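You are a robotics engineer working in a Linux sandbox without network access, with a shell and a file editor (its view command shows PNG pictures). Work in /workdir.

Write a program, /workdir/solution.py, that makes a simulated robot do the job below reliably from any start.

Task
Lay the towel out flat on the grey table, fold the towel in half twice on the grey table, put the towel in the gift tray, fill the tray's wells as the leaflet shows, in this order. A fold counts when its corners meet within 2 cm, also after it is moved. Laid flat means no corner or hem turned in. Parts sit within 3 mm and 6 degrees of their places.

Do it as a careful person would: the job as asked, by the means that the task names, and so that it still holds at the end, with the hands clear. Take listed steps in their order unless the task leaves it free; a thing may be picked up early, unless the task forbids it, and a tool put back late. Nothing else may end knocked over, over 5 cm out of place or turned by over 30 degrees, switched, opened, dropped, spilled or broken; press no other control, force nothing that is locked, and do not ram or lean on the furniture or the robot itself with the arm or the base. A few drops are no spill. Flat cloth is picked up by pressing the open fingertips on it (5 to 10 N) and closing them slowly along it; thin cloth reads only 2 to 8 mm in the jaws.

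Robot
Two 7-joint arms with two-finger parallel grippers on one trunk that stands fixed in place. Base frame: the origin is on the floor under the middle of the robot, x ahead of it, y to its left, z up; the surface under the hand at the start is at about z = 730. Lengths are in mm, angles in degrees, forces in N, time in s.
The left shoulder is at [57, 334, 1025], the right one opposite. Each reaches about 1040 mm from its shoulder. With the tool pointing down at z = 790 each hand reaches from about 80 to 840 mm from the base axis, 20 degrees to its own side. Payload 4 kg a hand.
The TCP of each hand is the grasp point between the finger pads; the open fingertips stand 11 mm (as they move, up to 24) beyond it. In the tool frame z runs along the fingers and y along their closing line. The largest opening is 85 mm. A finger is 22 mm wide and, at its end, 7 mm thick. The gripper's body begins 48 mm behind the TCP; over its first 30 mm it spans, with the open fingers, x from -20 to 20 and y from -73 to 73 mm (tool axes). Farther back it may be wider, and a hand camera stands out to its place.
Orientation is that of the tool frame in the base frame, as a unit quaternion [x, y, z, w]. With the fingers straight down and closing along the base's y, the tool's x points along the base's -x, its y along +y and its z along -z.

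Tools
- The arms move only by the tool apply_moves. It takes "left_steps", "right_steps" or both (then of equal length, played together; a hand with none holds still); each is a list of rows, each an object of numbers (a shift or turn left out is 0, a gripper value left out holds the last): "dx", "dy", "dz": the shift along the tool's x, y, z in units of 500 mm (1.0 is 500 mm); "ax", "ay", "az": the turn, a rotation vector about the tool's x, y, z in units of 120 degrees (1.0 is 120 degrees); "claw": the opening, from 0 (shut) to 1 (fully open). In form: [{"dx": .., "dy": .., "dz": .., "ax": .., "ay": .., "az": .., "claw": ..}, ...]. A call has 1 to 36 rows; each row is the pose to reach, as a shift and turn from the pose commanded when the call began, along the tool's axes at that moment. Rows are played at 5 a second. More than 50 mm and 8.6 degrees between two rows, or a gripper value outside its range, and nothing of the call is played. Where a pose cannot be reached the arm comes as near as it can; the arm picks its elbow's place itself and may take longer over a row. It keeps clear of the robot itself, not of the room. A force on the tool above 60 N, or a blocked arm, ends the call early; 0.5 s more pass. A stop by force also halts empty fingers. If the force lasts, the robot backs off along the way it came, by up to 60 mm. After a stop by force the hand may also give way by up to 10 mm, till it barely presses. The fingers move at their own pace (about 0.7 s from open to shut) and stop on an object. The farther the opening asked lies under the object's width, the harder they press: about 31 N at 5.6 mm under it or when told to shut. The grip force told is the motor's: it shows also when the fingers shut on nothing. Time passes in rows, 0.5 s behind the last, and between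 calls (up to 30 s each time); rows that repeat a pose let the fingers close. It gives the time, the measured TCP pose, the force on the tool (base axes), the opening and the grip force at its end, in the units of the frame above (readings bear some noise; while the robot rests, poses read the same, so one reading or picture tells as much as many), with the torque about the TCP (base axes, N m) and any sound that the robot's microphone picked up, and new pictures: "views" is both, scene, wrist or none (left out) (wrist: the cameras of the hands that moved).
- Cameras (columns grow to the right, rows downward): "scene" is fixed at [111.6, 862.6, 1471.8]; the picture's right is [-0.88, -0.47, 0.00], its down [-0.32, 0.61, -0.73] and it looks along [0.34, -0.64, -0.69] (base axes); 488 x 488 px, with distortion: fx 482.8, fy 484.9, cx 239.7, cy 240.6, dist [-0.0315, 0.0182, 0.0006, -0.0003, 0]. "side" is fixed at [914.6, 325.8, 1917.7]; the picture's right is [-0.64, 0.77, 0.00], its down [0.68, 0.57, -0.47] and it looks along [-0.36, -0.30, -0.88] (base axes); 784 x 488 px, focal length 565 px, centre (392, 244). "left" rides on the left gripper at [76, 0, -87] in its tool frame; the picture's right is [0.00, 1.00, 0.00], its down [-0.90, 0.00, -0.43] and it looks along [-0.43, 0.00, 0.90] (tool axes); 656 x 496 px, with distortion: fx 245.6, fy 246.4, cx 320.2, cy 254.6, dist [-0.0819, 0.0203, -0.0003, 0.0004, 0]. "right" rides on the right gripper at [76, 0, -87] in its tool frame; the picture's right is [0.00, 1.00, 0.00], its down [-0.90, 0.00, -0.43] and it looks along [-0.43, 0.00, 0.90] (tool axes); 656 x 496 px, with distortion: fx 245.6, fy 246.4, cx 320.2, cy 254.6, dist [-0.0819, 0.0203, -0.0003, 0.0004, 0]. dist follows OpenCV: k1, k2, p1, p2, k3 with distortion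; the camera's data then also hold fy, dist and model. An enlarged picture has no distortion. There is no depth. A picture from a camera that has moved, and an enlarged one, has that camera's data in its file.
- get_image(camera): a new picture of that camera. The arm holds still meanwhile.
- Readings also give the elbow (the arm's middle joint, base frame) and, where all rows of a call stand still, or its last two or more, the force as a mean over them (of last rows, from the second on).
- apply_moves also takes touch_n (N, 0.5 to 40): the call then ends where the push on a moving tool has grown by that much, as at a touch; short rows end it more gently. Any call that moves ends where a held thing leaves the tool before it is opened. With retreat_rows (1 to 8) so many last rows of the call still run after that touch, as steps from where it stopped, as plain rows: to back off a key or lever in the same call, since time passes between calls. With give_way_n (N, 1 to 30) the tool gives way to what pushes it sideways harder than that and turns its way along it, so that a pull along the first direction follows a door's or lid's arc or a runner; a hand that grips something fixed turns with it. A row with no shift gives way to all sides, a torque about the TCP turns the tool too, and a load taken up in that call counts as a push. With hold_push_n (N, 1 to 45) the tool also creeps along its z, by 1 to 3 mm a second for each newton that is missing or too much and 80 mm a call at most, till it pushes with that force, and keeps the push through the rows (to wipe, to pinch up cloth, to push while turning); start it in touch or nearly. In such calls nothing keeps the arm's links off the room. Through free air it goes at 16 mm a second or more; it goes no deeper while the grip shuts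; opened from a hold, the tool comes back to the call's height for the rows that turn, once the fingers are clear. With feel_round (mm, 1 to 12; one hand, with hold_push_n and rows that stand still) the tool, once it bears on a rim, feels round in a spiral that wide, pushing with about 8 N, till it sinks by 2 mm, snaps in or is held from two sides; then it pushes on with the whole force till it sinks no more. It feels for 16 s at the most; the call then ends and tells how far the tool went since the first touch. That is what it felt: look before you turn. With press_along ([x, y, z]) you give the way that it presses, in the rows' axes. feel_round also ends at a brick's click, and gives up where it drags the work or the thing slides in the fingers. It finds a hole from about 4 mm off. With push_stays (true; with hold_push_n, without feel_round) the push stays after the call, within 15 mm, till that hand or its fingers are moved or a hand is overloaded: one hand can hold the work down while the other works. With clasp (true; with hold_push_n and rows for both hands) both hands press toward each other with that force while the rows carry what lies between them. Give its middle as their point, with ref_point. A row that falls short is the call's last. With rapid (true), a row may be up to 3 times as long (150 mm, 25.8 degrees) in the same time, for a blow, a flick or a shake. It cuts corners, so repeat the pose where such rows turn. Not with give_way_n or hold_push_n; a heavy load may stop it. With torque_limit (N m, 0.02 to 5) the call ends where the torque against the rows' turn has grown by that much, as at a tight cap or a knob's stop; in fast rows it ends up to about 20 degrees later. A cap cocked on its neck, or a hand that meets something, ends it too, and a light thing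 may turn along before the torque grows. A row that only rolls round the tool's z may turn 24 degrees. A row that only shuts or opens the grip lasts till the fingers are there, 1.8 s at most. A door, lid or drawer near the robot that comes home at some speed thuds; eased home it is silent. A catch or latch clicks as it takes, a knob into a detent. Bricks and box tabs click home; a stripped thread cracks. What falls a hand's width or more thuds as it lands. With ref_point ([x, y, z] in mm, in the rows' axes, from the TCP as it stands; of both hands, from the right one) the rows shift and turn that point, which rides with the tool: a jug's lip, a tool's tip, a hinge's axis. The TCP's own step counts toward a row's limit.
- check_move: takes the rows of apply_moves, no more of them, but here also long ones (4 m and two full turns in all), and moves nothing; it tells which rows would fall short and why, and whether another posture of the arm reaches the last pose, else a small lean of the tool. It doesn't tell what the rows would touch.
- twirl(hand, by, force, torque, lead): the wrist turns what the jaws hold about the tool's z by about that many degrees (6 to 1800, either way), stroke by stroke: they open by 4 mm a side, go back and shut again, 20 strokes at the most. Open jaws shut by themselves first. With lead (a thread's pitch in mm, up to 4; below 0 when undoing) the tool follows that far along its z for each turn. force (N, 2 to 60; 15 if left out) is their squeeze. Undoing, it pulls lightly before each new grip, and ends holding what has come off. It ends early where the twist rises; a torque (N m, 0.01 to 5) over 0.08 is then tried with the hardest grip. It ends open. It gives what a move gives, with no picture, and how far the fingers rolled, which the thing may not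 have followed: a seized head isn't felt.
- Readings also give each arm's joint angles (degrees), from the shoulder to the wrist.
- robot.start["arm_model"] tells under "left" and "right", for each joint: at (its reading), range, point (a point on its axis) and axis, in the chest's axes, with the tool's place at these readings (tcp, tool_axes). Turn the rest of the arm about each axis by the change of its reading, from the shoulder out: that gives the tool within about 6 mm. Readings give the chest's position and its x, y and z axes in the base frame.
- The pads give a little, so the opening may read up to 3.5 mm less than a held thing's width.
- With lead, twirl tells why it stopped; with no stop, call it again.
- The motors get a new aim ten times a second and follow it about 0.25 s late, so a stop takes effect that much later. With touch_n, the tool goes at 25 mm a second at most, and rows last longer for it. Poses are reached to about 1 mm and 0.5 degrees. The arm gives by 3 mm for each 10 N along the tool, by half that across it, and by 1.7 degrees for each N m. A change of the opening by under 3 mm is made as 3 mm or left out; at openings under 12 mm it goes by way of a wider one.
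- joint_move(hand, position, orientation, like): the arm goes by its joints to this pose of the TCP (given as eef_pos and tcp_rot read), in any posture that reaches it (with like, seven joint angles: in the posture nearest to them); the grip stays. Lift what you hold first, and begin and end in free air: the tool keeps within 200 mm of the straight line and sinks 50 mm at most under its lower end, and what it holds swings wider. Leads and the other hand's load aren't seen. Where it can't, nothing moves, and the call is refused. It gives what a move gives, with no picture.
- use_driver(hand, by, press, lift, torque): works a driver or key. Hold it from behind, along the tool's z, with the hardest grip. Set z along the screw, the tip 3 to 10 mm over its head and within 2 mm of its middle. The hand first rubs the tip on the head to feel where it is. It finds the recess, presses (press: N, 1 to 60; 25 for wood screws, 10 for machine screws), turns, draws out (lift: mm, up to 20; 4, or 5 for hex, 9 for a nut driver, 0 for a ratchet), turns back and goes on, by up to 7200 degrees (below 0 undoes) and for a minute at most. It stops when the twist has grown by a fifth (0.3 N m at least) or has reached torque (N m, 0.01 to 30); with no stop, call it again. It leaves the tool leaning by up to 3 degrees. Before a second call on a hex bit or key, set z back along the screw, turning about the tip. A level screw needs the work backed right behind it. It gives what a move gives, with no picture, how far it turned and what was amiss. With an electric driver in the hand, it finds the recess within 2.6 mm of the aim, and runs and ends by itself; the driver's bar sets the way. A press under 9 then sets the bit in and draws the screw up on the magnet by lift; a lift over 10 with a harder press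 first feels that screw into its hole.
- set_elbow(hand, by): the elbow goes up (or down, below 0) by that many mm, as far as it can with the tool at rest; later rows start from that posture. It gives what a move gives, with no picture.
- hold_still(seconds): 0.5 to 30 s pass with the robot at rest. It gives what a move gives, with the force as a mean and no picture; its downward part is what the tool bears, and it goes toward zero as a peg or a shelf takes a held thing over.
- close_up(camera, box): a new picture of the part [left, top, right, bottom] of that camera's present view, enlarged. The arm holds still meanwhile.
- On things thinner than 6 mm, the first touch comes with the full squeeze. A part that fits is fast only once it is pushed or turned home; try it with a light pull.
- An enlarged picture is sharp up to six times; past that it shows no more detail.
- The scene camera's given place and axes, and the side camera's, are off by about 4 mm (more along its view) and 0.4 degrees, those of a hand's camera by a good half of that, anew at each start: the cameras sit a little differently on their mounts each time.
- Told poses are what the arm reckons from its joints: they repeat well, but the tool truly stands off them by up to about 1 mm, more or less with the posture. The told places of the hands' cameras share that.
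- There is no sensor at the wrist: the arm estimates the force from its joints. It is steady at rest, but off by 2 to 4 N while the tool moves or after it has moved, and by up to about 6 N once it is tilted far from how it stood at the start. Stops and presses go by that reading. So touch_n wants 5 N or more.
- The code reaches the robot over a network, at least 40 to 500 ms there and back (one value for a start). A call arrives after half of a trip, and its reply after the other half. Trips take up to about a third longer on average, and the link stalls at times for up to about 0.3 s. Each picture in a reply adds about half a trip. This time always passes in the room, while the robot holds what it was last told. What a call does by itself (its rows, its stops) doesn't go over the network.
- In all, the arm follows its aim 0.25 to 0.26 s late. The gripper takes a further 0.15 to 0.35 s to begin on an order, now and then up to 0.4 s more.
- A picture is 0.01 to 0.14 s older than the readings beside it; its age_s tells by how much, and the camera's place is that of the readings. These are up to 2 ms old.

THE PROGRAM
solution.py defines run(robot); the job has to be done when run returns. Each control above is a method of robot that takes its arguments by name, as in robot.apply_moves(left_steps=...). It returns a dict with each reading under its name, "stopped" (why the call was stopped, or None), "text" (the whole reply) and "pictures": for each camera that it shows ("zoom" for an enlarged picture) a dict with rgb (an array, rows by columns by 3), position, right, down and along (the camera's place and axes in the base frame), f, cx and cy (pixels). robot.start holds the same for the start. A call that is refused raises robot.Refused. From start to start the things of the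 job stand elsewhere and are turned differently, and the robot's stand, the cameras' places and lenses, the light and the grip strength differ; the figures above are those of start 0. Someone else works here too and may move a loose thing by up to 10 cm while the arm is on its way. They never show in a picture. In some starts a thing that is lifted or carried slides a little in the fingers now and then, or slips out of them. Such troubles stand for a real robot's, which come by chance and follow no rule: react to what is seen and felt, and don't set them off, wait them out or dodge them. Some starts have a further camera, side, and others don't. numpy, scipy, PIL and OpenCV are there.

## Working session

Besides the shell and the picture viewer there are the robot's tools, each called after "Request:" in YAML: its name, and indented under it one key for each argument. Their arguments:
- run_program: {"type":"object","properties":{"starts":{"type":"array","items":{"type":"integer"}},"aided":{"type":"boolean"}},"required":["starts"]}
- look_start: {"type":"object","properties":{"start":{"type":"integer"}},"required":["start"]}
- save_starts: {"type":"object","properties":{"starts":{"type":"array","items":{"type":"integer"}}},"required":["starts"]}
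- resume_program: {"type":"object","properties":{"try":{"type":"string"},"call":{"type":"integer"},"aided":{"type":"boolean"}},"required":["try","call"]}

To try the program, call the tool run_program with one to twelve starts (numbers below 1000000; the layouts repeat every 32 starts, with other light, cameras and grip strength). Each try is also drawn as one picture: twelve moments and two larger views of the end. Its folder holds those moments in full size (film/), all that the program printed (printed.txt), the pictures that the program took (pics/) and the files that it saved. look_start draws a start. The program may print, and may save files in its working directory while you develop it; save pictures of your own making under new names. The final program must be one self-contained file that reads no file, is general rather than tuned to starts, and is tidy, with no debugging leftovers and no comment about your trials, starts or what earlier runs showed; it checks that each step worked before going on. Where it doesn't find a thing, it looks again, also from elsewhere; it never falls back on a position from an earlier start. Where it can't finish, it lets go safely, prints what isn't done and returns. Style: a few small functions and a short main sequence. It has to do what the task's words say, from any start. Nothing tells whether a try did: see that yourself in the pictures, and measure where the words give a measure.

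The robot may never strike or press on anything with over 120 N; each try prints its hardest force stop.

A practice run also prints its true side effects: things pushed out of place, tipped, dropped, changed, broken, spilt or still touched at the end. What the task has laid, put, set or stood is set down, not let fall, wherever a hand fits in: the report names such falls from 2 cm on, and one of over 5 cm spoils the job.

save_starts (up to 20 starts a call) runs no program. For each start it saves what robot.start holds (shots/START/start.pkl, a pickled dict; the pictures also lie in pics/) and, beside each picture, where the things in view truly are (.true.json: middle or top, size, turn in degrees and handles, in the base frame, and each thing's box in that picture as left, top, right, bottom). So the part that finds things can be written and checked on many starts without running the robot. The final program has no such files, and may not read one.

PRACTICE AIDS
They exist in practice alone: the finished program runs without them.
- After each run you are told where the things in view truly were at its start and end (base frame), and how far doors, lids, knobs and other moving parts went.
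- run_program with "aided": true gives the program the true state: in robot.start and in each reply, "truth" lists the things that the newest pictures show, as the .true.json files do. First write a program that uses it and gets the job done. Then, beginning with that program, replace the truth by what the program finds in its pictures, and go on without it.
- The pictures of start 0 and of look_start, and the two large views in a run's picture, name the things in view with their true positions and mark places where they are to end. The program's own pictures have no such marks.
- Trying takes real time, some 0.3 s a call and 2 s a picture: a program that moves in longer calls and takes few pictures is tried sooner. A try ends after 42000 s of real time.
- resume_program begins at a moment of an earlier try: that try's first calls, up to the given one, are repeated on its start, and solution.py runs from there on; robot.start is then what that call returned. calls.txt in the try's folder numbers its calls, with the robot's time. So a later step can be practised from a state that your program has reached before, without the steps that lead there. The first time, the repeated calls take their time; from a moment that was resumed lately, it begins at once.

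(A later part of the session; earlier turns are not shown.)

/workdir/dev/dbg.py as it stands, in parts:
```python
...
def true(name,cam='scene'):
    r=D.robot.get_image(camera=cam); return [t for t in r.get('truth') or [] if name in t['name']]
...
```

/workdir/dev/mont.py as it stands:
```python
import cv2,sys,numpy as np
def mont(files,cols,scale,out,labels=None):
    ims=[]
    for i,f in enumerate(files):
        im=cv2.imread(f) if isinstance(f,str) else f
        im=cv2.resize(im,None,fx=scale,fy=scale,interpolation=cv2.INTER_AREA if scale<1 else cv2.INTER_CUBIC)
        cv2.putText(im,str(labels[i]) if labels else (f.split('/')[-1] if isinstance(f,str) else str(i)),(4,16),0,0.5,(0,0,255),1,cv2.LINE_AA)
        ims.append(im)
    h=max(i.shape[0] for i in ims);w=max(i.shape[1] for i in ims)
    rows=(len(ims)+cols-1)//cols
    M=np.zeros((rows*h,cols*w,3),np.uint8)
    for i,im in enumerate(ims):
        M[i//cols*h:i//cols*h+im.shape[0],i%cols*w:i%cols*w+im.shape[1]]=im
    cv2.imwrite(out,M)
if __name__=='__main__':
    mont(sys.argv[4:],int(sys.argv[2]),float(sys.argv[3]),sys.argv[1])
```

```bash
cd /workdir; cat src/d_seeparts.py src/e_parts.py; cat dev/dbg.py dev/x1.py dev/build.sh
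```

```text
# ---------------------------------------------------------------- seeing the parts

class Part:
    """A spool, block or soap bar: its middle, the bearing of its first side, and its sides with the upright one last."""

    def __init__(self, kind, xy, turn, size, threads=()):
        self.kind, self.xy, self.turn, self.size, self.threads = kind, xy, turn, size, list(threads)

    @property
    def name(self):
        return max(SPOOLS, key=self.threads.count) if self.threads else self.kind


def onto(cam, points, z):
    """Where points appear on a level plane."""
    rays = points - cam["position"]
    return cam["position"][:2] + rays[:, :2] * (z - cam["position"][2]) / rays[:, 2:]


def fit_block(plan, patch, kind):
    """The block, standing or lying, whose outline best covers a patch."""
    ways = heading(np.arange(0, 360, 7.5))
    ring = plan.places(outline(patch))
    extent, fits = (ring @ ways).max(0), []
    for size in {tuple(np.roll(SIZE[kind], k)) for k in range(3)}:
        box = np.array(list(itertools.product((-.5, .5), (-.5, .5), (0, 1)))) * size

        def misfit(v):
            corners = np.column_stack([v[:2] + box[:, :2] @ turning(v[2]).T, TABLE + box[:, 2]])
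            return np.append((onto(plan.cam, corners, plan.z) @ ways).max(0) + v[3] - extent, 2 * v[3])

        turn = min(range(0, 180, 6), key=lambda a: abs(misfit(np.array([*ring.mean(0), a, 0]))).sum())
        fit = optimize.least_squares(misfit, [*ring.mean(0), turn, 0], loss="soft_l1", f_scale=.5)
        fits.append((abs(fit.fun).mean() + .5 * (size != SIZE[kind]), Part(kind, fit.x[:2], fit.x[2], size)))
    return min(fits, key=lambda fit: fit[0])


def blocks_in(cam, low, high):
    plan = Plan(cam, low, high, TABLE + 22, 1.5)
    _, red, blue = tints(plan.rgb)
    colours = {"cedar": (red > .15) & (blue < 0) & (-blue < 1.3 * red), "soap": (blue > .12) & (red > .04)}
    for kind, mask in colours.items():
        for patch in blobs(morph(morph(mask & plan.seen, cv2.MORPH_CLOSE, 2), cv2.MORPH_OPEN, 1), 900):
            error, part = fit_block(plan, patch, kind)
            if error < 3:
                yield part


def thread_of(plan, xy):
    """The colour of a standing spool's thread, if the camera sees past its flange."""
    facing = bearing(plan.cam["position"][:2] - xy)
    points = np.array([[*(xy + 12 * heading(facing + a)), TABLE + z] for a in (-30, 0, 30) for z in range(8, 36, 3)])
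    places = onto(plan.cam, points, plan.z)
    places = places[length(places - xy) > 18]
    if len(places) < 6:
        return []
    red, blue = (np.median(plan.at(image, places)) for image in tints(plan.rgb)[1:])
    return ["teal" if red < -.12 else "yellow" if blue < -.5 else "cream"]


def spools_in(cam, low, high):
    """Standing spools, known by the dark bore in their bright flange."""
    plan = Plan(cam, low, high, TABLE + SIZE["teal"][2], 2)
    bright, red, blue = tints(plan.rgb)
    smooth = cv2.GaussianBlur(bright, (0, 0), 1.5)
    ring = np.zeros((45, 45), np.uint8)
    cv2.circle(ring, (22, 22), 19, 1, 5)
    flange = cv2.erode(smooth, ring)
    depth = (flange - smooth) * (flange > -.25) * (cv2.dilate(abs(red), ring) < .2) * (cv2.dilate(blue, ring) < .15)
    for row, column in np.argwhere((depth > .28) & (depth == cv2.dilate(depth, disc(24))) & plan.seen):
        around = np.s_[max(row - 14, 0):row + 15, max(column - 14, 0):column + 15]
        weight = np.clip(flange[row, column] - depth[row, column] / 2 - smooth[around], 0, depth[row, column] / 4)
        xy = np.average(plan.xy[around].reshape(-1, 2), axis=0, weights=weight.ravel())
        yield Part("spool", xy, 0, SIZE["teal"], thread_of(plan, xy))


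def parts_in(cam, low, high):
    return [*spools_in(cam, low, high), *blocks_in(cam, low, high)]


# ---------------------------------------------------------------- handling the parts

def survey(hands, site, wanted):
    """The loose parts on the table, looked for from more places till the wanted ones are there."""
    found = []
    mid, end = site.right + 470, site.left + 15
    views = [(x, y) for y in (mid, mid - 130, site.right + 150) for x in (site.near + 140, site.near + 420)]
    for x, y in views:
        low, high = np.array([x - 165, y - 200]), np.array([x + 165, min(end, y + 260)])
        hand = "left" if y > -150 else "right"
        for part in parts_in(hands.look(hand, low, high, 400), low, high):
            twin = next((old for old in found if length(old.xy - part.xy) < 20), None)
            if twin:
                twin.threads += part.threads
            elif part.xy[0] > site.near and (part.xy[0] < site.far or part.xy[1] > site.right + 340):
                found.append(part)
        names = [part.name for part in found]
        if all(names.count(name) >= wanted.count(name) for name in wanted):
            break
    return found


def grip_pose(hand, part, others, depth):
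    """The grip from above that keeps the fingers farthest from other parts."""
    easy = easy_yaw(hand, part.xy)
    if part.kind == "spool":
        yaws = easy + np.arange(-90, 90, 15)
    else:
        turns = (0, 90) if part.size[0] == part.size[1] else (90 * (part.size[0] < part.size[1]),)
        yaws = [nearest(part.turn + turn, easy, 180) for turn in turns]

    def placed(yaw):
        return in_reach(hand, pose(part.xy, TABLE + part.size[2] - depth, yaw), heading(yaw))

    def merit(yaw):
        fingers = [part.xy + side * 28 * heading(yaw + 90) for side in (1, -1)]
        room = min([60] + [length(other.xy - f) - max(other.size[:2]) / 2 for other in others for f in fingers])
        return min(room, 30) - abs(yaw - easy) / 20 - length(placed(yaw)[4:]) / 2

    return placed(max(yaws, key=merit))


def pick(hands, hand, part, others, depth):
    """Looks at a part from just above it and grips it; returns the pose of the grip, or None."""
    for _ in range(4):
        hands.travel({hand: shifted(grip_pose(hand, part, others, depth), z=90)}, claw=85)
        low, high = part.xy - 70, part.xy + 70
        seen = [p for p in parts_in(hands.zoom(hand, low, high, TABLE + 25), low, high) if p.kind == part.kind]
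        seen = min(seen, key=lambda p: length(p.xy - part.xy), default=None)
        if seen is None or length(seen.xy - part.xy) > 30:
            return None
        moved = length(seen.xy - part.xy)
        part.xy, part.turn, part.size = seen.xy, seen.turn, seen.size
        if moved < 12:
            break
    width, goal = min(part.size[:2]), grip_pose(hand, part, others, depth)
    hands.move({hand: [shifted(goal, z=depth + 30), shifted(goal, z=depth + 10)]}, claw=width + 22)
    if not hands.move({hand: goal}, step=12):
        hands.grip([hand], width - 8)
        if abs(hands.width(hand) - width + 1) < 4:
            return goal
    let_go(hands, [hand], width + 22)


def carry(hands, hand, part, others, xy, turn=None):
    """Stands a part somewhere else on the table."""
    grip = pick(hands, hand, part, others, 28)
    if grip is None:
        return False
    yaw = grip[3] + bearing(xy - SHOULDER[hand][:2]) - bearing(part.xy - SHOULDER[hand][:2])
    if turn is not None:
        yaw = nearest(grip[3] + turn - part.turn, easy_yaw(hand, xy), 180)
    spin = turning(yaw - grip[3])
    goal = pose(xy + spin @ (grip[:2] - part.xy), grip[2], yaw, spin @ grip[4:])
    stopped = hands.move({hand: [shifted(grip, z=20), shifted(grip, z=62), shifted(goal, z=62), shifted(goal, z=20),
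                                 shifted(goal, z=6), shifted(goal, z=.5)]}, wait=1)
    let_go(hands, [hand], min(part.size[:2]) + 20)
    part.xy, part.turn = xy, part.turn + yaw - grip[3]
    return not stopped


def in_the_way(site, xy):
    return xy[1] < site.right + 560 and xy[0] < site.far + 70


def clear_room(hands, site):
    """Stands the parts aside that are where the towel is to lie."""
    parts = survey(hands, site, [name for name, _ in WELLS])
    for _ in range(12):
        part = next((p for p in parts if in_the_way(site, p.xy)), None)
        if part is None:
            return
        others = [p for p in parts if p is not part]
        places = [np.array([x, y]) for x in np.arange(site.near + 50, site.near + 560, 15)
                  for y in np.arange(site.right + 380, site.left - 45, 15)]
        places = [xy for xy in places if not in_the_way(site, xy - 20) and 290 < length(xy - SHOULDER["left"][:2]) < 700]
        xy = max(places, key=lambda xy: min([80] + [length(xy - p.xy) for p in others]) - length(xy - part.xy) / 30)
        if not carry(hands, "left", part, others, xy):
            parts = survey(hands, site, [name for name, _ in WELLS])
    raise Failed("no room was made for the towel")


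# ---- debug wrapper (never part of the final program)
import pickle, time, functools
class D: n=0; robot=None; hands=None; truth=None; t0=time.time(); tag=''
def log(*a):
    with open('log.txt','a') as f: print('%5.0f'%(D.hands.now['clock'] if D.hands else 0),*[np.round(x,1).tolist() if isinstance(x,(np.ndarray,float,np.floating)) else x for x in a],file=f)
def true(name,cam='scene'):
    r=D.robot.get_image(camera=cam); return [t for t in r.get('truth') or [] if name in t['name']]
def tcorners():
    t=[t for t in D.truth or [] if t['name']=='towel']
    return (np.array(t[0]['own_corners']),t[0]['lies_open']) if t else (None,None)
def ttowel(tag=''):
    c,o=tcorners()
    if c is not None and tag=='hang': log('  hang z',(c[:,2]-730).astype(int).tolist())
    return c
def snap(name,P=None,size=700,cam='scene'):
    if P is None: r=D.robot.get_image(camera=cam); p=r['pictures'][cam]
    else:
        if not hasattr(D,cam): setattr(D,cam,D.robot.get_image(camera=cam)['pictures'][cam])
        c=getattr(D,cam); px=project(c,np.array(P,float)); H,W=c['rgb'].shape[:2]
        s=min(size*c['f']/((np.array(P)-c['position'])@c['along'])/2,W/2-1); sy=s*H/W
        x=np.clip(px[0],s,W-s-1);y=np.clip(px[1],sy,H-sy-1)
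        r=D.robot.close_up(camera=cam,box=[int(v) for v in(x-s,y-sy,x+s,y+sy)]); p=r['pictures']['zoom']
    D.truth=r.get('truth'); D.n+=1; cv2.imwrite('s%02d_%s.jpg'%(D.n,name),p['rgb'][...,::-1]); ttowel(name)
class Spy:
    def __init__(s,r): s.r=r; s.start=r.start; s.Refused=r.Refused; s.calls=0
    def __getattr__(s,k):
        f=getattr(s.r,k)
        def g(**a):
            r=f(**a); s.calls+=1
            if r.get('truth') and r.get('pictures'): D.truth=r['truth']
            if r.get('stopped') and 'as much as was asked' not in r['stopped']: log('  STOP',r['stopped'][:130],'at',np.array(r['left_eef_pos']),np.array(r['right_eef_pos']))
            return r
        return g
def keep(kind,**k):
    D.n+=1; name='s%02d_%s'%(D.n,kind); pickle.dump(dict(k,truth=D.truth),open(name+'.pkl','wb')); return name
def wrap(name,after):
    f=globals()[name]
    def g(*a,**k):
        r=f(*a,**k); after(r,*a,**k); return r
    globals()[name]=g
_hi=Hands.__init__
def _hinit(s,r): _hi(s,r); D.hands=s
Hands.__init__=_hinit
_pl=Hands.play
def _play(s,rows,*a):
    r=_pl(s,rows,*a)
    if r=='fell short': log('  SHORT',*[x for h in rows for x in(h,rows[h][-1],s.aim[h])])
    return r
Hands.play=_play
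def gaps():
    c,o=tcorners()
    return '' if c is None else 'open %.1f '%o+' '.join('%d%d:%d'%(i,j,length(c[i]-c[j])) for i in range(4) for j in range(i+1,4) if length(c[i]-c[j])<100)
_ti=Towel.__init__
def _tinit(s,cam,*a,**k):
    name=keep('towel',cam=cam,args=a); _ti(s,cam,*a,**k); s.name=name
    if D.tag: return
    im=s.plan.rgb[...,::-1].copy(); cv2.polylines(im,[outline(s.mask)],True,(0,0,255))
    c=ttowel()
    for i,q in enumerate(c if c is not None else []): cv2.circle(im,tuple(int(v) for v in q[:2]-s.plan.low),4,[(255,0,255),(0,255,255),(255,0,0),(0,255,0)][i],-1)
    s.im=im; cv2.imwrite(name+'.jpg',im.transpose(1,0,2)); q=s.corners()
    log(name,'#%d'%D.robot.calls,'share %.2f'%s.share,'sides',length(q-np.roll(q,-1,0)).round().astype(int).tolist(),'blunt %d'%max(length(s.ring-p).min() for p in q),gaps())
Towel.__init__=_tinit
_ec=exact_corners
def exact_corners(*a):
    D.tag='x'; r=_ec(*a); D.tag=''; return r
def _tips(r,t,*a):
    for q in r[0]: cv2.circle(t.im,tuple(int(v) for v in q-t.plan.low),10,(0,0,255),2)
    cv2.imwrite(t.name+'.jpg',t.im.transpose(1,0,2))
wrap('best_tips',_tips)
_fo=fold
def fold(hands,ends,drop,way,goal,layers):
    c,_=tcorners()
    if c is not None:
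        c=c[:,:2]
        if layers==1: m=[(c[0]+c[3])/2,(c[1]+c[2])/2]
        else: m=[c.mean(0)]
        log('fold',layers,'off',[round(float((e-min(m,key=lambda q:length(q-e)))@across(unit(ends[1]-ends[0]))),1) for e in ends])
    return _fo(hands,ends,drop,way,goal,layers)
wrap('pinch',lambda r,h,spots,*a,**k:log('  pinch',*['%s(%d,%d) lean %d w %.1f F %d'%(n[0],*spots[n][:2],length(spots[n][4:]),h.width(n),h.force(n)[2]) for n in spots]))
wrap('stretch',lambda r,h:log('  stretch',r,h.width('left'),h.width('right')))
_pi=parts_in
def parts_in(cam,low,high):
    name=keep('parts',cam=cam,args=(low,high)); r=_pi(cam,low,high); o=[]
    T=[t for t in D.truth or [] if any(k in t['name'] for k in('spool','cedar','soap'))]
    for p in r:
        t=min(T,key=lambda t:length(p.xy-t['centre'][:2]),default=None)
        o.append('%s(%d,%d)'%(p.name,*p.xy)+('' if t is None else '[%s %.0f]'%(t['name'][:2],length(p.xy-t['centre'][:2]))))
    log(name,' '.join(o)); return r
wrap('pick',lambda r,h,hand,p,*a:log('pick',hand,p.name,r,h.width(hand)))
_run=run
def run(robot):
    D.robot=Spy(robot)
    try: _run(D.robot)
    except Exception as e:
        import traceback; log("CRASH",repr(e),[(f.name,f.lineno) for f in traceback.extract_tb(e.__traceback__)][-4:])
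    finally: log('END real %.0f'%(time.time()-D.t0))
def run(robot):
    hands=Hands(robot); site=Site(hands); log('site',site.tray,site.near,site.far,site.right,site.left)
    clear_room(hands,site)
    lay_flat(hands,site)
    if not fold_twice(hands,site): return
    to_tray(hands,site)
    c=site.in_tray(BED); Towel(hands.look('right',c-180,c+180,330),c-180,c+180,TABLE+12)
#!/bin/bash
# build.sh main.py [nodebug]
cd /workdir; cat src/a_core.py src/b_site.py src/c_cloth.py src/d_seeparts.py src/e_parts.py $1 > solution.py
[ -z "$2" ] && cat dev/dbg.py >> solution.py
python3 -c "import ast;ast.parse(open('solution.py').read())"
```

```bash
cd /workdir; cat dev/tm.py; ls runs | tail -30; python3 dev/tm.py 026 'towel' 0.42; python3 -c "
from PIL import Image; print(Image.open('dev/m.png').size)"; tail -3 runs/025_start1/calls.txt
```

```text
import sys,glob,cv2,re
from mont import mont
run,pat,scale=sys.argv[1],sys.argv[2],float(sys.argv[3]); sl=eval('slice(%s)'%sys.argv[4]) if len(sys.argv)>4 else slice(None)
R=sorted(glob.glob(f'/workdir/runs/{run}_start*'),key=lambda d:int(d.split('start')[-1]))
if len(sys.argv)>5: R=[d for d in R if d.split('start')[-1] in sys.argv[5].split(',')]
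F=[sorted(glob.glob(f'{d}/s*{pat}*.jpg'),key=lambda f:int(re.search(r'/s(\d+)',f)[1]))[sl] for d in R]; n=max(map(len,F)); import numpy as np
ims=[];lab=[]
for d,f in zip(R,F):
    for i in range(n):
        ims.append(f[i] if i<len(f) else np.zeros((10,10,3),np.uint8)); lab.append(d.split('start')[-1]+' '+f[i].split('/')[-1][:-4] if i<len(f) else '')
cols=n if len(R)>1 else min(n,int(1600/610/scale))
while cols*2*610*scale<1650 and len(R)>1: cols*=2
mont(ims,cols,scale,'/workdir/dev/m.png',lab)
016_start27
016_start3
016_start6
016_start8
017_start1
017_start11
017_start12
017_start17
017_start19
017_start2
018_start1
018_start12
018_start17
018_start19
018_start2
018_start4
019_start1
020_start1
021_start1
022_start1
023_start1
024_start1
025_start1
026_start1
026_start11
026_start12
026_start17
026_start19
026_start2
027_start12
(2079, 1020)
132 292.8 s apply_moves
133 293.0 s get_image
134 293.4 s close_up
```

View /workdir/dev/m.png

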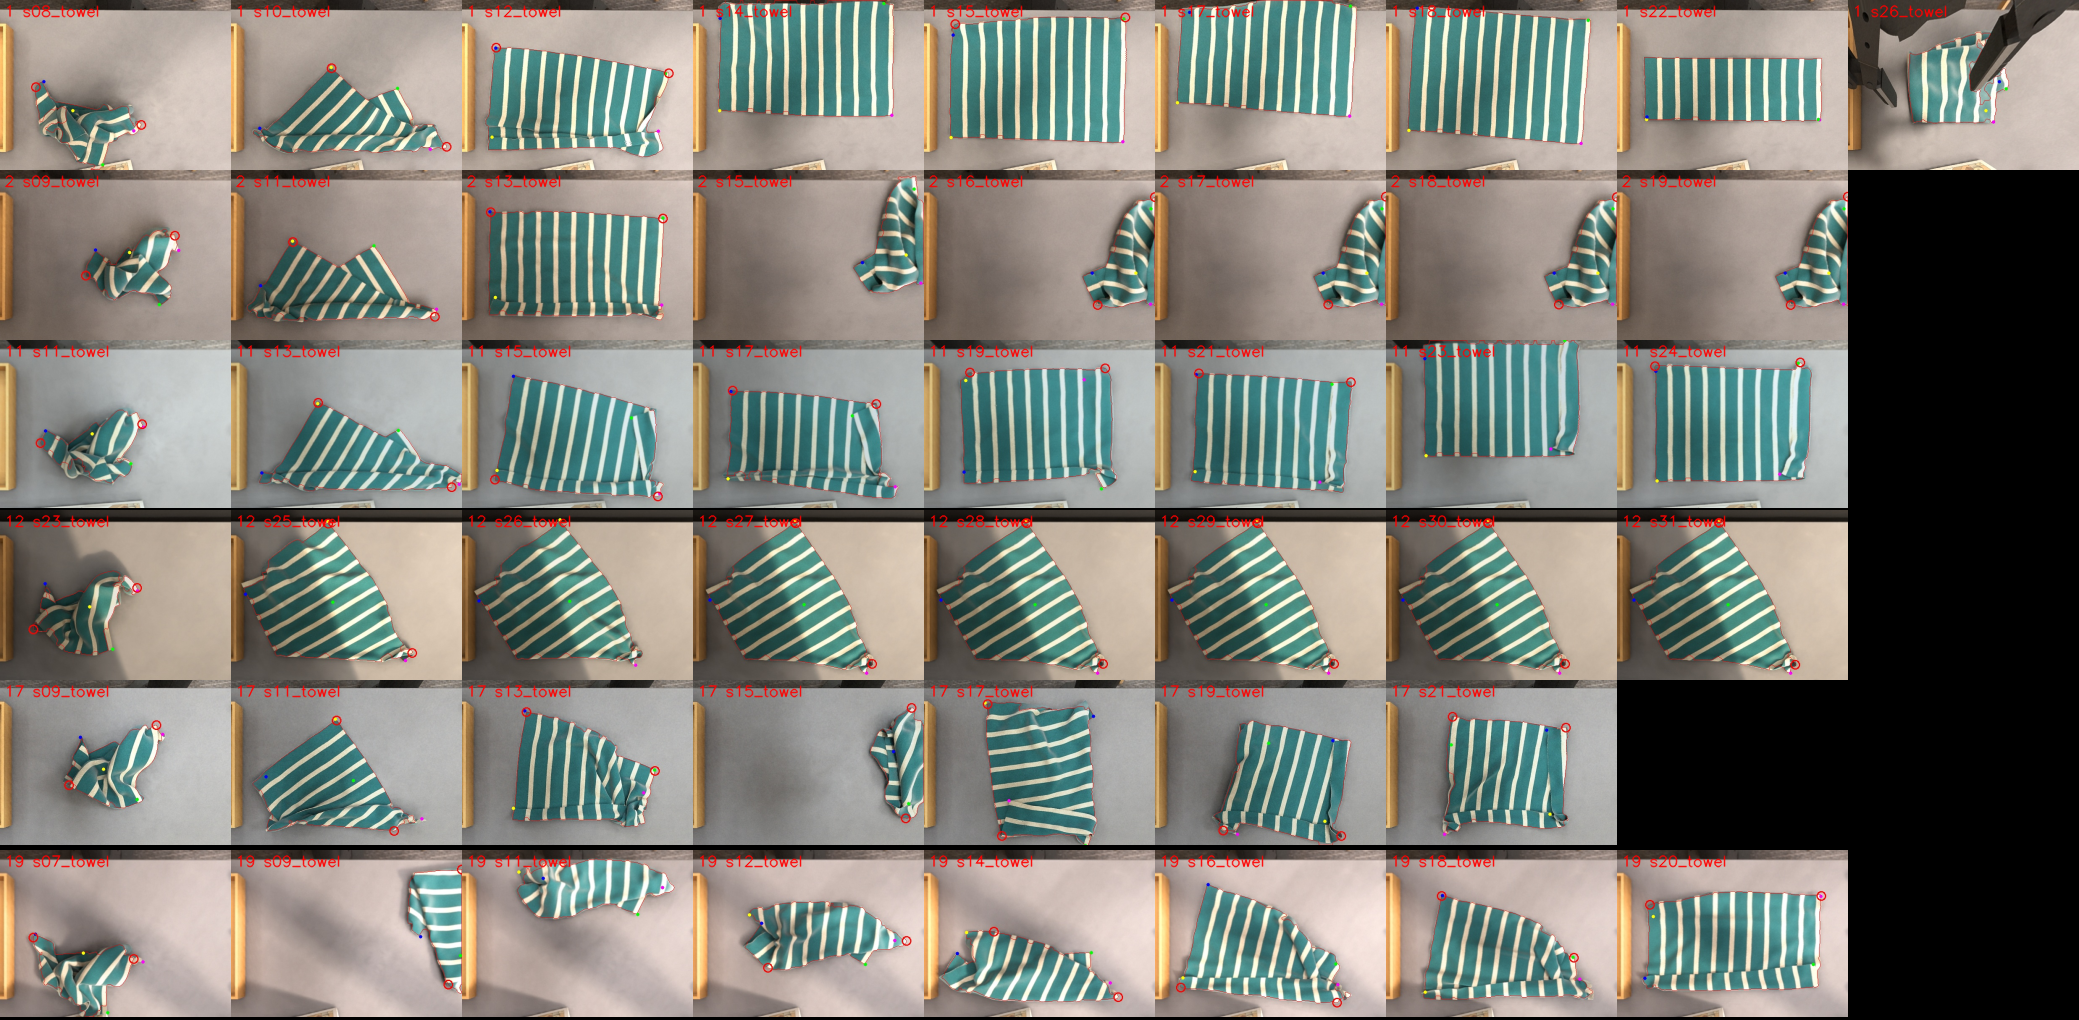

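```bash
cd /workdir; cat dev/x5.py; python3 - <<'E'
import pickle,collections,re
R=pickle.load(open('runs/027_start12/R.pkl','rb'))
k=list(R)[0]; print(len(R),k,str(R[k])[:300])
c=collections.Counter(re.sub(r'[-\d.]+','#',str(v))[:260] for v in R.values())
for t,n in c.most_common(8): print(n,t)
E
grep -h site runs/026_*/log.txt; ls shots | head -40 | tr '\n' ' '; ls dev
```

```text
def ask(hands,poses,via=None):
    st={}
    for h,p in poses.items():
        a=hands.aim[h]; up=shifted(p,z=120); mid=(a+up)/2
        st[h+'_steps']=[hands.row(h,q,48) for q in((a+mid)/2,mid,(mid+up)/2,up,shifted(p,z=40),p)]
    try: return hands.robot.check_move(**st)
    except hands.robot.Refused as e: return {'text':'REF '+str(e)}
def run(robot):
    hands=Hands(robot)
    hands.travel({'left':pose((400,450),1000,180),'right':pose((400,-250),1000,-180)})
    r=ask(hands,{'right':pose((400,-146),728.5,-144)}); log(list(r.keys())[:30],r['text'][:300])
    for p in (pose((224,-146),729.2,-144,(-3.2,-2.3)),pose((221,-135),728.8,30,(-1.7,-1))):
        log(ask(hands,{'right':p})['text'][:600])
    import pickle; R={}
    for yaw in (-270,-225,-180,-135):
        for lean in (0,12):
            for x in (190,215,240,265):
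                for y in range(-500,151,50):
                    R[yaw,lean,x,y]=ask(hands,{'right':in_reach('right',pose((x,y),728.5,yaw),heading(yaw)) if lean==0 else in_reach('right',pose((x,y),728.5,yaw,-12*X))})['text']
    pickle.dump(R,open('R.pkl','wb'))
448 (-270, 0, 190, -500) every row is in reach
225 every row is in reach
87 right hand would fall short: row #, #, #, # (row #: joint # at its end (# is at the shoulder); short by # mm and # degrees; another posture of the arm reaches the last pose)
45 right hand would fall short: row #, #, # (row #: joint # at its end (# is at the shoulder); short by # mm and # degrees; another posture of the arm reaches the last pose)
18 right hand would fall short: row #, #, # (row #: joint #, # at its end (# is at the shoulder); short by # mm and # degrees; another posture of the arm reaches the last pose)
17 right hand would fall short: row #, # (row #: joint # at its end (# is at the shoulder); short by # mm and # degrees; another posture of the arm reaches the last pose)
15 right hand would fall short: row # (row #: the arm would meet the robot's body; short by # mm and # degrees; no clear posture reaches the last pose from here; it does with the tool turned by [#, #, #] degrees about the base axes)
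13 right hand would fall short: row #, # (row #: joint #, # at its end (# is at the shoulder); short by # mm and # degrees; another posture of the arm reaches the last pose)
9 right hand would fall short: row #, #, #, # (row #: joint # at its end (# is at the shoulder); short by # mm and # degrees; no clear posture reaches the last pose from here; it does with the tool turned by [#, #, #] degrees about the base axes)
    8 site [480.0, -378.0, 0.0] 282.0 636.0 -235.0 471.0
    9 site [426.0, -30.0, 0.0] 232.0 582.0 113.0 823.0
    8 site [380.0, -474.0, 0.0] 182.0 536.0 -331.0 371.0
    9 site [428.0, -618.0, 0.0] 240.0 584.0 -475.0 219.0
    8 site [578.0, -278.0, 0.0] 386.0 734.0 -135.0 567.0
    8 site [534.0, -126.0, 0.0] 336.0 690.0 17.0 719.0
0 1 10 11 12 13 14 15 16 17 18 19 2 20 21 22 23 24 25 26 27 28 29 3 30 31 4 5 6 7 8 9 base.py
build.sh
dbg.py
e1.py
e2.py
e3.py
e4.py
e5.py
kin.py
m.png
m1.png
m2.png
mont.py
summ.py
summ.txt
summ2.py
t1.py
t2.py
t3.py
t4.py
t5.py
t6.py
tm.py
x1.py
x2.py
x3.py
x4.py
x5.py
xh.py
```

```bash
cd /workdir; python3 - <<'E'
import pickle,collections,re
R=pickle.load(open('runs/027_start12/R.pkl','rb'))
def code(t):
    if 'every' in t: return '   .  '
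    m=re.search(r'joint ([\d, ]+) at',t); s=re.search(r'short by (\d+)',t)
    return ('j'+m[1].replace(', ','') if m else 'B' if 'body' in t else '?').rjust(3)+':'+s[1].ljust(2)
print(' '*12,*['%6d'%y for y in range(-500,151,50)])
for yaw in (-270,-180,-135):
  for lean in (0,12):
    for x in (190,215,240,265):
        print('%4d %2d %3d '%(yaw,lean,x),*[code(R[yaw,lean,x,y]) for y in range(-500,151,50)])
E
cat dev/kin.py; python3 - <<'E'
import pickle
s=pickle.load(open('/workdir/shots/12/start.pkl','rb'))
for h in('left','right'):
    m=s['arm_model'][h]; print(h,[(j['range']) for j in m['joints']] if isinstance(m,dict) and 'joints' in m else str(m)[:900], s[h+'_joint angles'])
E
```

```text
               -500   -450   -400   -350   -300   -250   -200   -150   -100    -50      0     50    100    150
-270  0 190     .     B:5    B:10   B:12 j17:41 j17:29 j17:26 j17:17 j17:18 j17:51 j17:91  j1:38  j1:73  j1:108
-270  0 215     .      .      .     B:5  j17:28 j17:17 j17:6  j17:5  j17:12 j17:44 j17:83  j1:33  j1:68  j1:103
-270  0 240     .      .      .      .   j17:11 j17:80 j17:59 j17:56 j17:7  j17:37 j17:75  j1:29  j1:65  j1:100
-270  0 265     .      .      .      .   j17:58 j17:35 j17:28 j17:36 j17:81 j17:30 j17:67  j1:24  j1:61  j1:97
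-270 12 190     .      .      .      .      .      .   j17:21 j17:20 j17:71 j17:34  j1:79  j1:29  j1:67  j1:104
-270 12 215     .      .      .      .      .      .      .   j17:41 j17:56 j17:26  j1:71  j1:24  j1:62  j1:100
-270 12 240     .      .      .      .      .      .      .   j17:21 j17:38 j17:18 j17:63  j1:20  j1:58  j1:96
-270 12 265     .      .      .      .      .      .      .      .   j17:16 j17:11 j17:55  j1:16  j1:56  j1:93
-180  0 190     .      .      .      .      .      .      .      .    j1:8   j1:50  j1:91  j1:38  j1:73  j1:108
-180  0 215     .      .      .      .      .      .      .      .    j1:71  j1:40  j1:84  j1:33  j1:68  j1:104
-180  0 240     .      .      .      .      .      .      .      .    j1:53  j1:31  j1:76  j1:28  j1:65  j1:100
-180  0 265     .      .      .      .      .      .      .      .    j1:11  j1:22  j1:68  j1:24  j1:61  j1:97
-180 12 190     .      .      .      .      .      .      .      .    j1:31  j1:30  j1:78  j1:27  j1:66  j1:103
-180 12 215     .      .      .      .      .      .      .      .      .    j1:20  j1:70  j1:23  j1:60  j1:98
-180 12 240     .      .      .      .      .      .      .      .      .    j1:11  j1:62  j1:19  j1:58  j1:95
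-180 12 265     .      .      .      .      .      .      .      .      .    j1:80  j1:55  j1:16  j1:55  j1:93
-135  0 190     .     B:5    B:5    B:5    B:4    B:4    B:4   j1:46  j1:8   j1:50  j1:92  j1:37  j1:73  j1:108
-135  0 215     .      .      .      .      .      .      .    j1:4   j1:71  j1:40  j1:84  j1:33  j1:68  j1:104
-135  0 240     .      .      .      .      .      .      .      .    j1:53  j1:31  j1:76  j1:28  j1:65  j1:100
-135  0 265     .      .      .      .      .      .      .      .    j1:18  j1:22  j1:68  j1:24  j1:61  j1:97
-135 12 190     .      .      .      .      .      .      .      .    j1:31  j1:29  j1:77  j1:26  j1:65  j1:103
-135 12 215     .      .      .      .      .      .      .      .      .    j1:20  j1:70  j1:23  j1:62  j1:98
-135 12 240     .      .      .      .      .      .      .      .      .    j1:11  j1:61  j1:19  j1:58  j1:95
-135 12 265     .      .      .      .      .      .      .      .      .    j1:79  j1:55  j1:16  j1:55  j1:93
import numpy as np,pickle,sys
sys.path.insert(0,'/workdir/dev')
from base import *
from scipy.optimize import least_squares
st=pickle.load(open('/workdir/shots/0/start.pkl','rb'))
M=st['arm_model']; C=np.array(st['chest position'])
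def fk(h,q,pts=False):
    m=M[h]; R=np.eye(3); t=np.zeros(3); P=[]
    for a,p,ax,qq in zip(m['at'],m['point'],m['axis'],q):
        p=np.array(p);ax=np.array(ax)/np.linalg.norm(ax)
        P.append(R@p+t+C)
        r=Rot.from_rotvec(ax*np.radians(qq-a)).as_matrix()
        t=R@(p-r@p)+t; R=R@r
    out=(R@m['tcp']+t+C, R@np.array(m['tool_axes']).T)
    return (*out,P) if pts else out
def ik(h,p,R,q0=None,w=0.02):
    m=M[h]; q0=np.array(m['at'] if q0 is None else q0); lo,hi=np.array(m['range']).T
    def f(q):
        a,b=fk(h,q); return np.r_[a-p,np.degrees(Rot.from_matrix(b@R.T).as_rotvec())*3,w*(q-q0)]
    r=least_squares(f,np.clip(q0,lo+1,hi-1),bounds=(lo,hi))
    return r.x,np.linalg.norm(r.fun[:6])
if __name__=='__main__':
    for z in (755,900,1000,1100,1150,1200):
        print('z',z)
        for x in (200,300,400,500,600,700,800):
            print(x,' '.join('%4s'%('.' if e>2 else int(q[6])) for y in range(-400,801,100) for q,e in [ik('left',np.array([x,y,z]),down(0))]))
left {'at': [-10.81, 24.66, 29.11, 80.43, -11.92, 77.92, -139.83], 'range': [[-175.0, 175.0], [-126.0, 126.0], [-175.0, 175.0], [2.0, 145.0], [-175.0, 175.0], [-117.0, 117.0], [-175.0, 175.0]], 'point': [[60.0, 330.0, -128.4], [59.0, 335.3, 0.0], [144.0, 358.0, 191.2], [234.0, 369.5, 381.1], [393.6, 496.1, 336.4], [472.9, 562.8, 314.3], [473.0, 562.9, 146.9]], 'axis': [[0.0, 0.0, -1.0], [-0.1876, 0.9823, 0.0], [0.4098, 0.0782, 0.9088], [-0.5982, 0.7752, 0.203], [0.7472, 0.6311, -0.2082], [-0.6451, 0.7641, 0.001], [0.0001, 0.0014, -1.0]], 'slides': [False, False, False, False, False, False, False], 'tcp': [473.0, 563.1, 4.8], 'tool_axes': [[-1.0, -0.0001, -0.0001], [-0.0001, 1.0, 0.0014], [0.0001, 0.0014, -1.0]]} [-10.8, 24.7, 29.1, 80.4, -11.9, 77.9, -139.8]
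right {'at': [112.98, -37.16, 74.99, 95.27, 35.86, 94.64, 141.77], 'range': [[-175.0, 175.0], [-126.0, 126.0], [-175.0, 175.0], [2.0, 145.0], [-175.0, 175.0], [-117.0, 117.0], [-175.0, 175.0]], 'point': [[60.0, -330.0, -128.4], [64.9, -327.9, 0.0], [120.4, -442.4, 167.7], [166.6, -555.5, 339.0], [326.5, -423.3, 360.0], [409.4, -357.9, 368.7], [409.5, -357.7, 201.2]], 'axis': [[0.0, 0.0, 1.0], [-0.9206, -0.3905, 0.0], [-0.2359, 0.5561, -0.797], [-0.539, 0.6076, 0.5834], [-0.7835, -0.6159, -0.0825], [-0.6179, 0.7862, -0.0004], [-0.0015, -0.0006, 1.0]], 'slides': [False, False, False, False, False, False, False], 'tcp': [409.8, -357.6, 59.2], 'tool_axes': [[-1.0, 0.0012, -0.0015], [0.0012, 1.0, 0.0007], [0.0015, 0.0006, -1.0]]} [113.0, -37.2, 75.0, 95.3, 35.9, 94.6, 141.8]
```

```bash
cd /workdir; python3 - <<'E'
import pickle,numpy as np
for i in range(32):
    s=pickle.load(open(f'/workdir/shots/{i}/start.pkl','rb'))
    print(i,*[str(np.round(s[h+'_joint angles']).astype(int).tolist()).replace(' ','')+str(np.round(np.array(s[h+'_eef_pos'])/10).astype(int).tolist()).replace(' ','') for h in('left','right')])
E
python3 - <<'E'
import json,glob
for i in range(32):
    t=json.load(open(glob.glob(f'/workdir/shots/{i}/pics/*scene*.true.json')[0]))
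    t=t if isinstance(t,list) else t.get('things',t)
    print(i,[(x['name'][:7],[int(v) for v in (x.get('centre') or x.get('top'))[:2]]) for x in t if 'tray' in x['name'] and 'well' not in x['name'] or 'leaf' in x['name']],end='; ')
E
```

```text
0 [-34,26,-65,83,23,86,150][47,27,108] [1,32,-35,77,18,76,144][52,-15,100]
1 [-29,34,-70,83,32,85,139][49,24,105] [-21,28,-54,84,23,80,146][49,-23,103]
2 [23,13,56,91,-11,82,-145][42,47,108] [49,24,0,80,0,76,131][37,3,102]
3 [-37,32,-70,93,30,77,143][47,28,101] [-3,32,-41,77,21,78,142][52,-15,101]
4 [-24,21,-48,82,16,84,156][47,26,108] [-1,19,-39,80,12,85,142][44,-14,109]
5 [-47,29,-80,89,29,86,147][45,31,106] [0,20,-38,85,13,79,141][44,-14,105]
6 [-4,18,-21,82,6,81,163][48,25,107] [-11,16,-46,85,12,83,145][42,-18,108]
7 [-36,26,-64,90,24,79,149][46,28,103] [-13,32,-52,81,25,79,141][51,-19,102]
8 [-13,31,-52,78,24,82,142][51,19,104] [-24,19,-61,89,16,82,142][42,-20,107]
9 [0,19,-36,87,11,78,143][44,15,105] [-50,38,-91,93,38,88,138][44,-32,105]
10 [-9,27,-37,86,16,73,150][50,21,100] [-16,31,-51,84,24,76,143][50,-21,101]
11 [-7,30,34,77,-17,78,-139][51,56,101] [52,26,2,68,-1,86,130][37,6,107]
12 [-11,25,29,80,-12,78,-140][47,56,103] [113,-37,75,95,36,95,142][41,-36,108]
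13 [-9,28,38,79,-17,79,-133][47,59,102] [48,25,-1,81,0,74,131][37,3,101]
14 [0,32,-35,80,18,73,144][52,15,99] [-29,40,-71,82,37,84,139][52,-26,102]
15 [18,23,-21,78,8,80,141][45,8,105] [-42,38,-84,91,38,85,135][46,-28,103]
16 [-22,33,-47,83,25,74,154][54,28,99] [-18,31,-55,84,26,78,142][50,-21,101]
17 [48,23,-1,70,0,86,131][38,-3,108] [13,25,49,89,-19,74,-142][48,-48,101]
18 [24,19,-26,88,8,75,130][37,4,104] [32,33,55,87,-27,75,-154][54,-34,98]
19 [-45,28,-76,90,28,83,148][45,30,106] [-7,32,-45,81,23,76,142][52,-17,100]
20 [-21,35,-45,79,25,76,155][56,29,99] [11,20,-27,78,9,84,142][45,-11,108]
21 [-25,23,-51,84,18,82,153][48,26,106] [-19,32,-56,84,26,78,141][50,-21,101]
22 [-10,18,-25,91,8,73,163][47,27,102] [2,34,-38,74,20,79,141][53,-13,101]
23 [44,23,-2,90,1,68,134][38,1,98] [-51,36,-91,91,36,90,140][44,-32,106]
24 [-1,17,-35,86,10,80,146][43,16,107] [-26,32,-63,87,29,78,141][49,-23,101]
25 [-5,17,-40,87,11,80,145][43,16,106] [-27,31,-65,83,28,84,142][49,-24,105]
26 [-39,27,-70,88,26,83,148][46,29,106] [1,31,-35,72,17,82,145][52,-15,104]
27 [-23,23,-49,84,18,80,154][48,26,105] [-28,34,-65,90,31,77,139][49,-24,100]
28 [-40,28,-69,90,26,81,148][46,29,104] [11,35,-30,67,17,82,142][54,-9,102]
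29 [30,30,49,87,-23,74,-159][53,33,99] [3,34,-34,78,19,74,142][53,-13,98]
30 [5,34,-34,73,19,78,141][53,12,100] [-28,32,-68,79,29,88,142][49,-24,107]
31 [-22,34,-42,81,23,74,158][55,30,99] [-4,32,-41,77,20,79,143][52,-16,102]
0 [('gift tr', [475, -249]), ('gift tr', [790, -116]), ('gift tr', [475, -275])]; 1 [('gift tr', [475, -349]), ('gift tr', [475, -375]), ('gift tr', [774, -142])]; 2 [('gift tr', [525, -99]), ('gift tr', [525, -125])]; 3 [('gift tr', [575, -249]), ('gift tr', [575, -275]), ('gift tr', [894, -218])]; 4 [('gift tr', [475, -299]), ('gift tr', [475, -325])]; 5 [('gift tr', [475, -249]), ('gift tr', [475, -275]), ('gift tr', [794, -121])]; 6 [('gift tr', [425, -349]), ('gift tr', [734, -264]), ('gift tr', [425, -375])]; 7 [('gift tr', [425, -299]), ('gift tr', [734, -154]), ('gift tr', [425, -325])]; 8 [('gift tr', [425, -399]), ('gift tr', [739, -194]), ('gift tr', [425, -425])]; 9 [('gift tr', [375, -399]), ('gift tr', [677, -360]), ('gift tr', [375, -425])]; 10 [('gift tr', [475, -349]), ('gift tr', [753, -226]), ('gift tr', [475, -375])]; 11 [('gift tr', [425, 1]), ('gift tr', [425, -25]), ('gift tr', [707, 217])]; 12 [('gift tr', [375, -449]), ('gift tr', [375, -475]), ('gift tr', [684, -277])]; 13 [('gift tr', [475, -49]), ('gift tr', [475, -75])]; 14 [('gift tr', [475, -349]), ('gift tr', [768, -198]), ('gift tr', [475, -375])]; 15 [('gift tr', [425, -449]), ('gift tr', [683, -301]), ('gift tr', [425, -475])]; 16 [('gift tr', [475, -349]), ('gift tr', [781, -303]), ('gift tr', [475, -375])]; 17 [('gift tr', [425, -599]), ('gift tr', [733, -495]), ('gift tr', [425, -625])]; 18 [('gift tr', [375, -449]), ('gift tr', [706, -390]), ('gift tr', [375, -475])]; 19 [('gift tr', [575, -249]), ('gift tr', [575, -275]), ('gift tr', [883, -95])]; 20 [('gift tr',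 [425, -299]), ('gift tr', [757, -105]), ('gift tr', [425, -325])]; 21 [('gift tr', [375, -349]), ('gift tr', [644, -306]), ('gift tr', [375, -375])]; 22 [('gift tr', [475, -249]), ('gift tr', [785, -171]), ('gift tr', [475, -275])]; 23 [('gift tr', [425, -499]), ('gift tr', [720, -466]), ('gift tr', [425, -525])]; 24 [('gift tr', [475, -349]), ('gift tr', [475, -375]), ('gift tr', [769, -184])]; 25 [('gift tr', [475, -349]), ('gift tr', [475, -375]), ('gift tr', [784, -202])]; 26 [('gift tr', [425, -299]), ('gift tr', [707, -87]), ('gift tr', [425, -325])]; 27 [('gift tr', [475, -349]), ('gift tr', [475, -375]), ('gift tr', [813, -315])]; 28 [('gift tr', [475, -249]), ('gift tr', [760, -117]), ('gift tr', [475, -275])]; 29 [('gift tr', [475, -249]), ('gift tr', [787, -174]), ('gift tr', [475, -275])]; 30 [('gift tr', [375, -399]), ('gift tr', [685, -305]), ('gift tr', [375, -425])]; 31 [('gift tr', [475, -349]), ('gift tr', [772, -296]), ('gift tr', [475, -375])]; 
```

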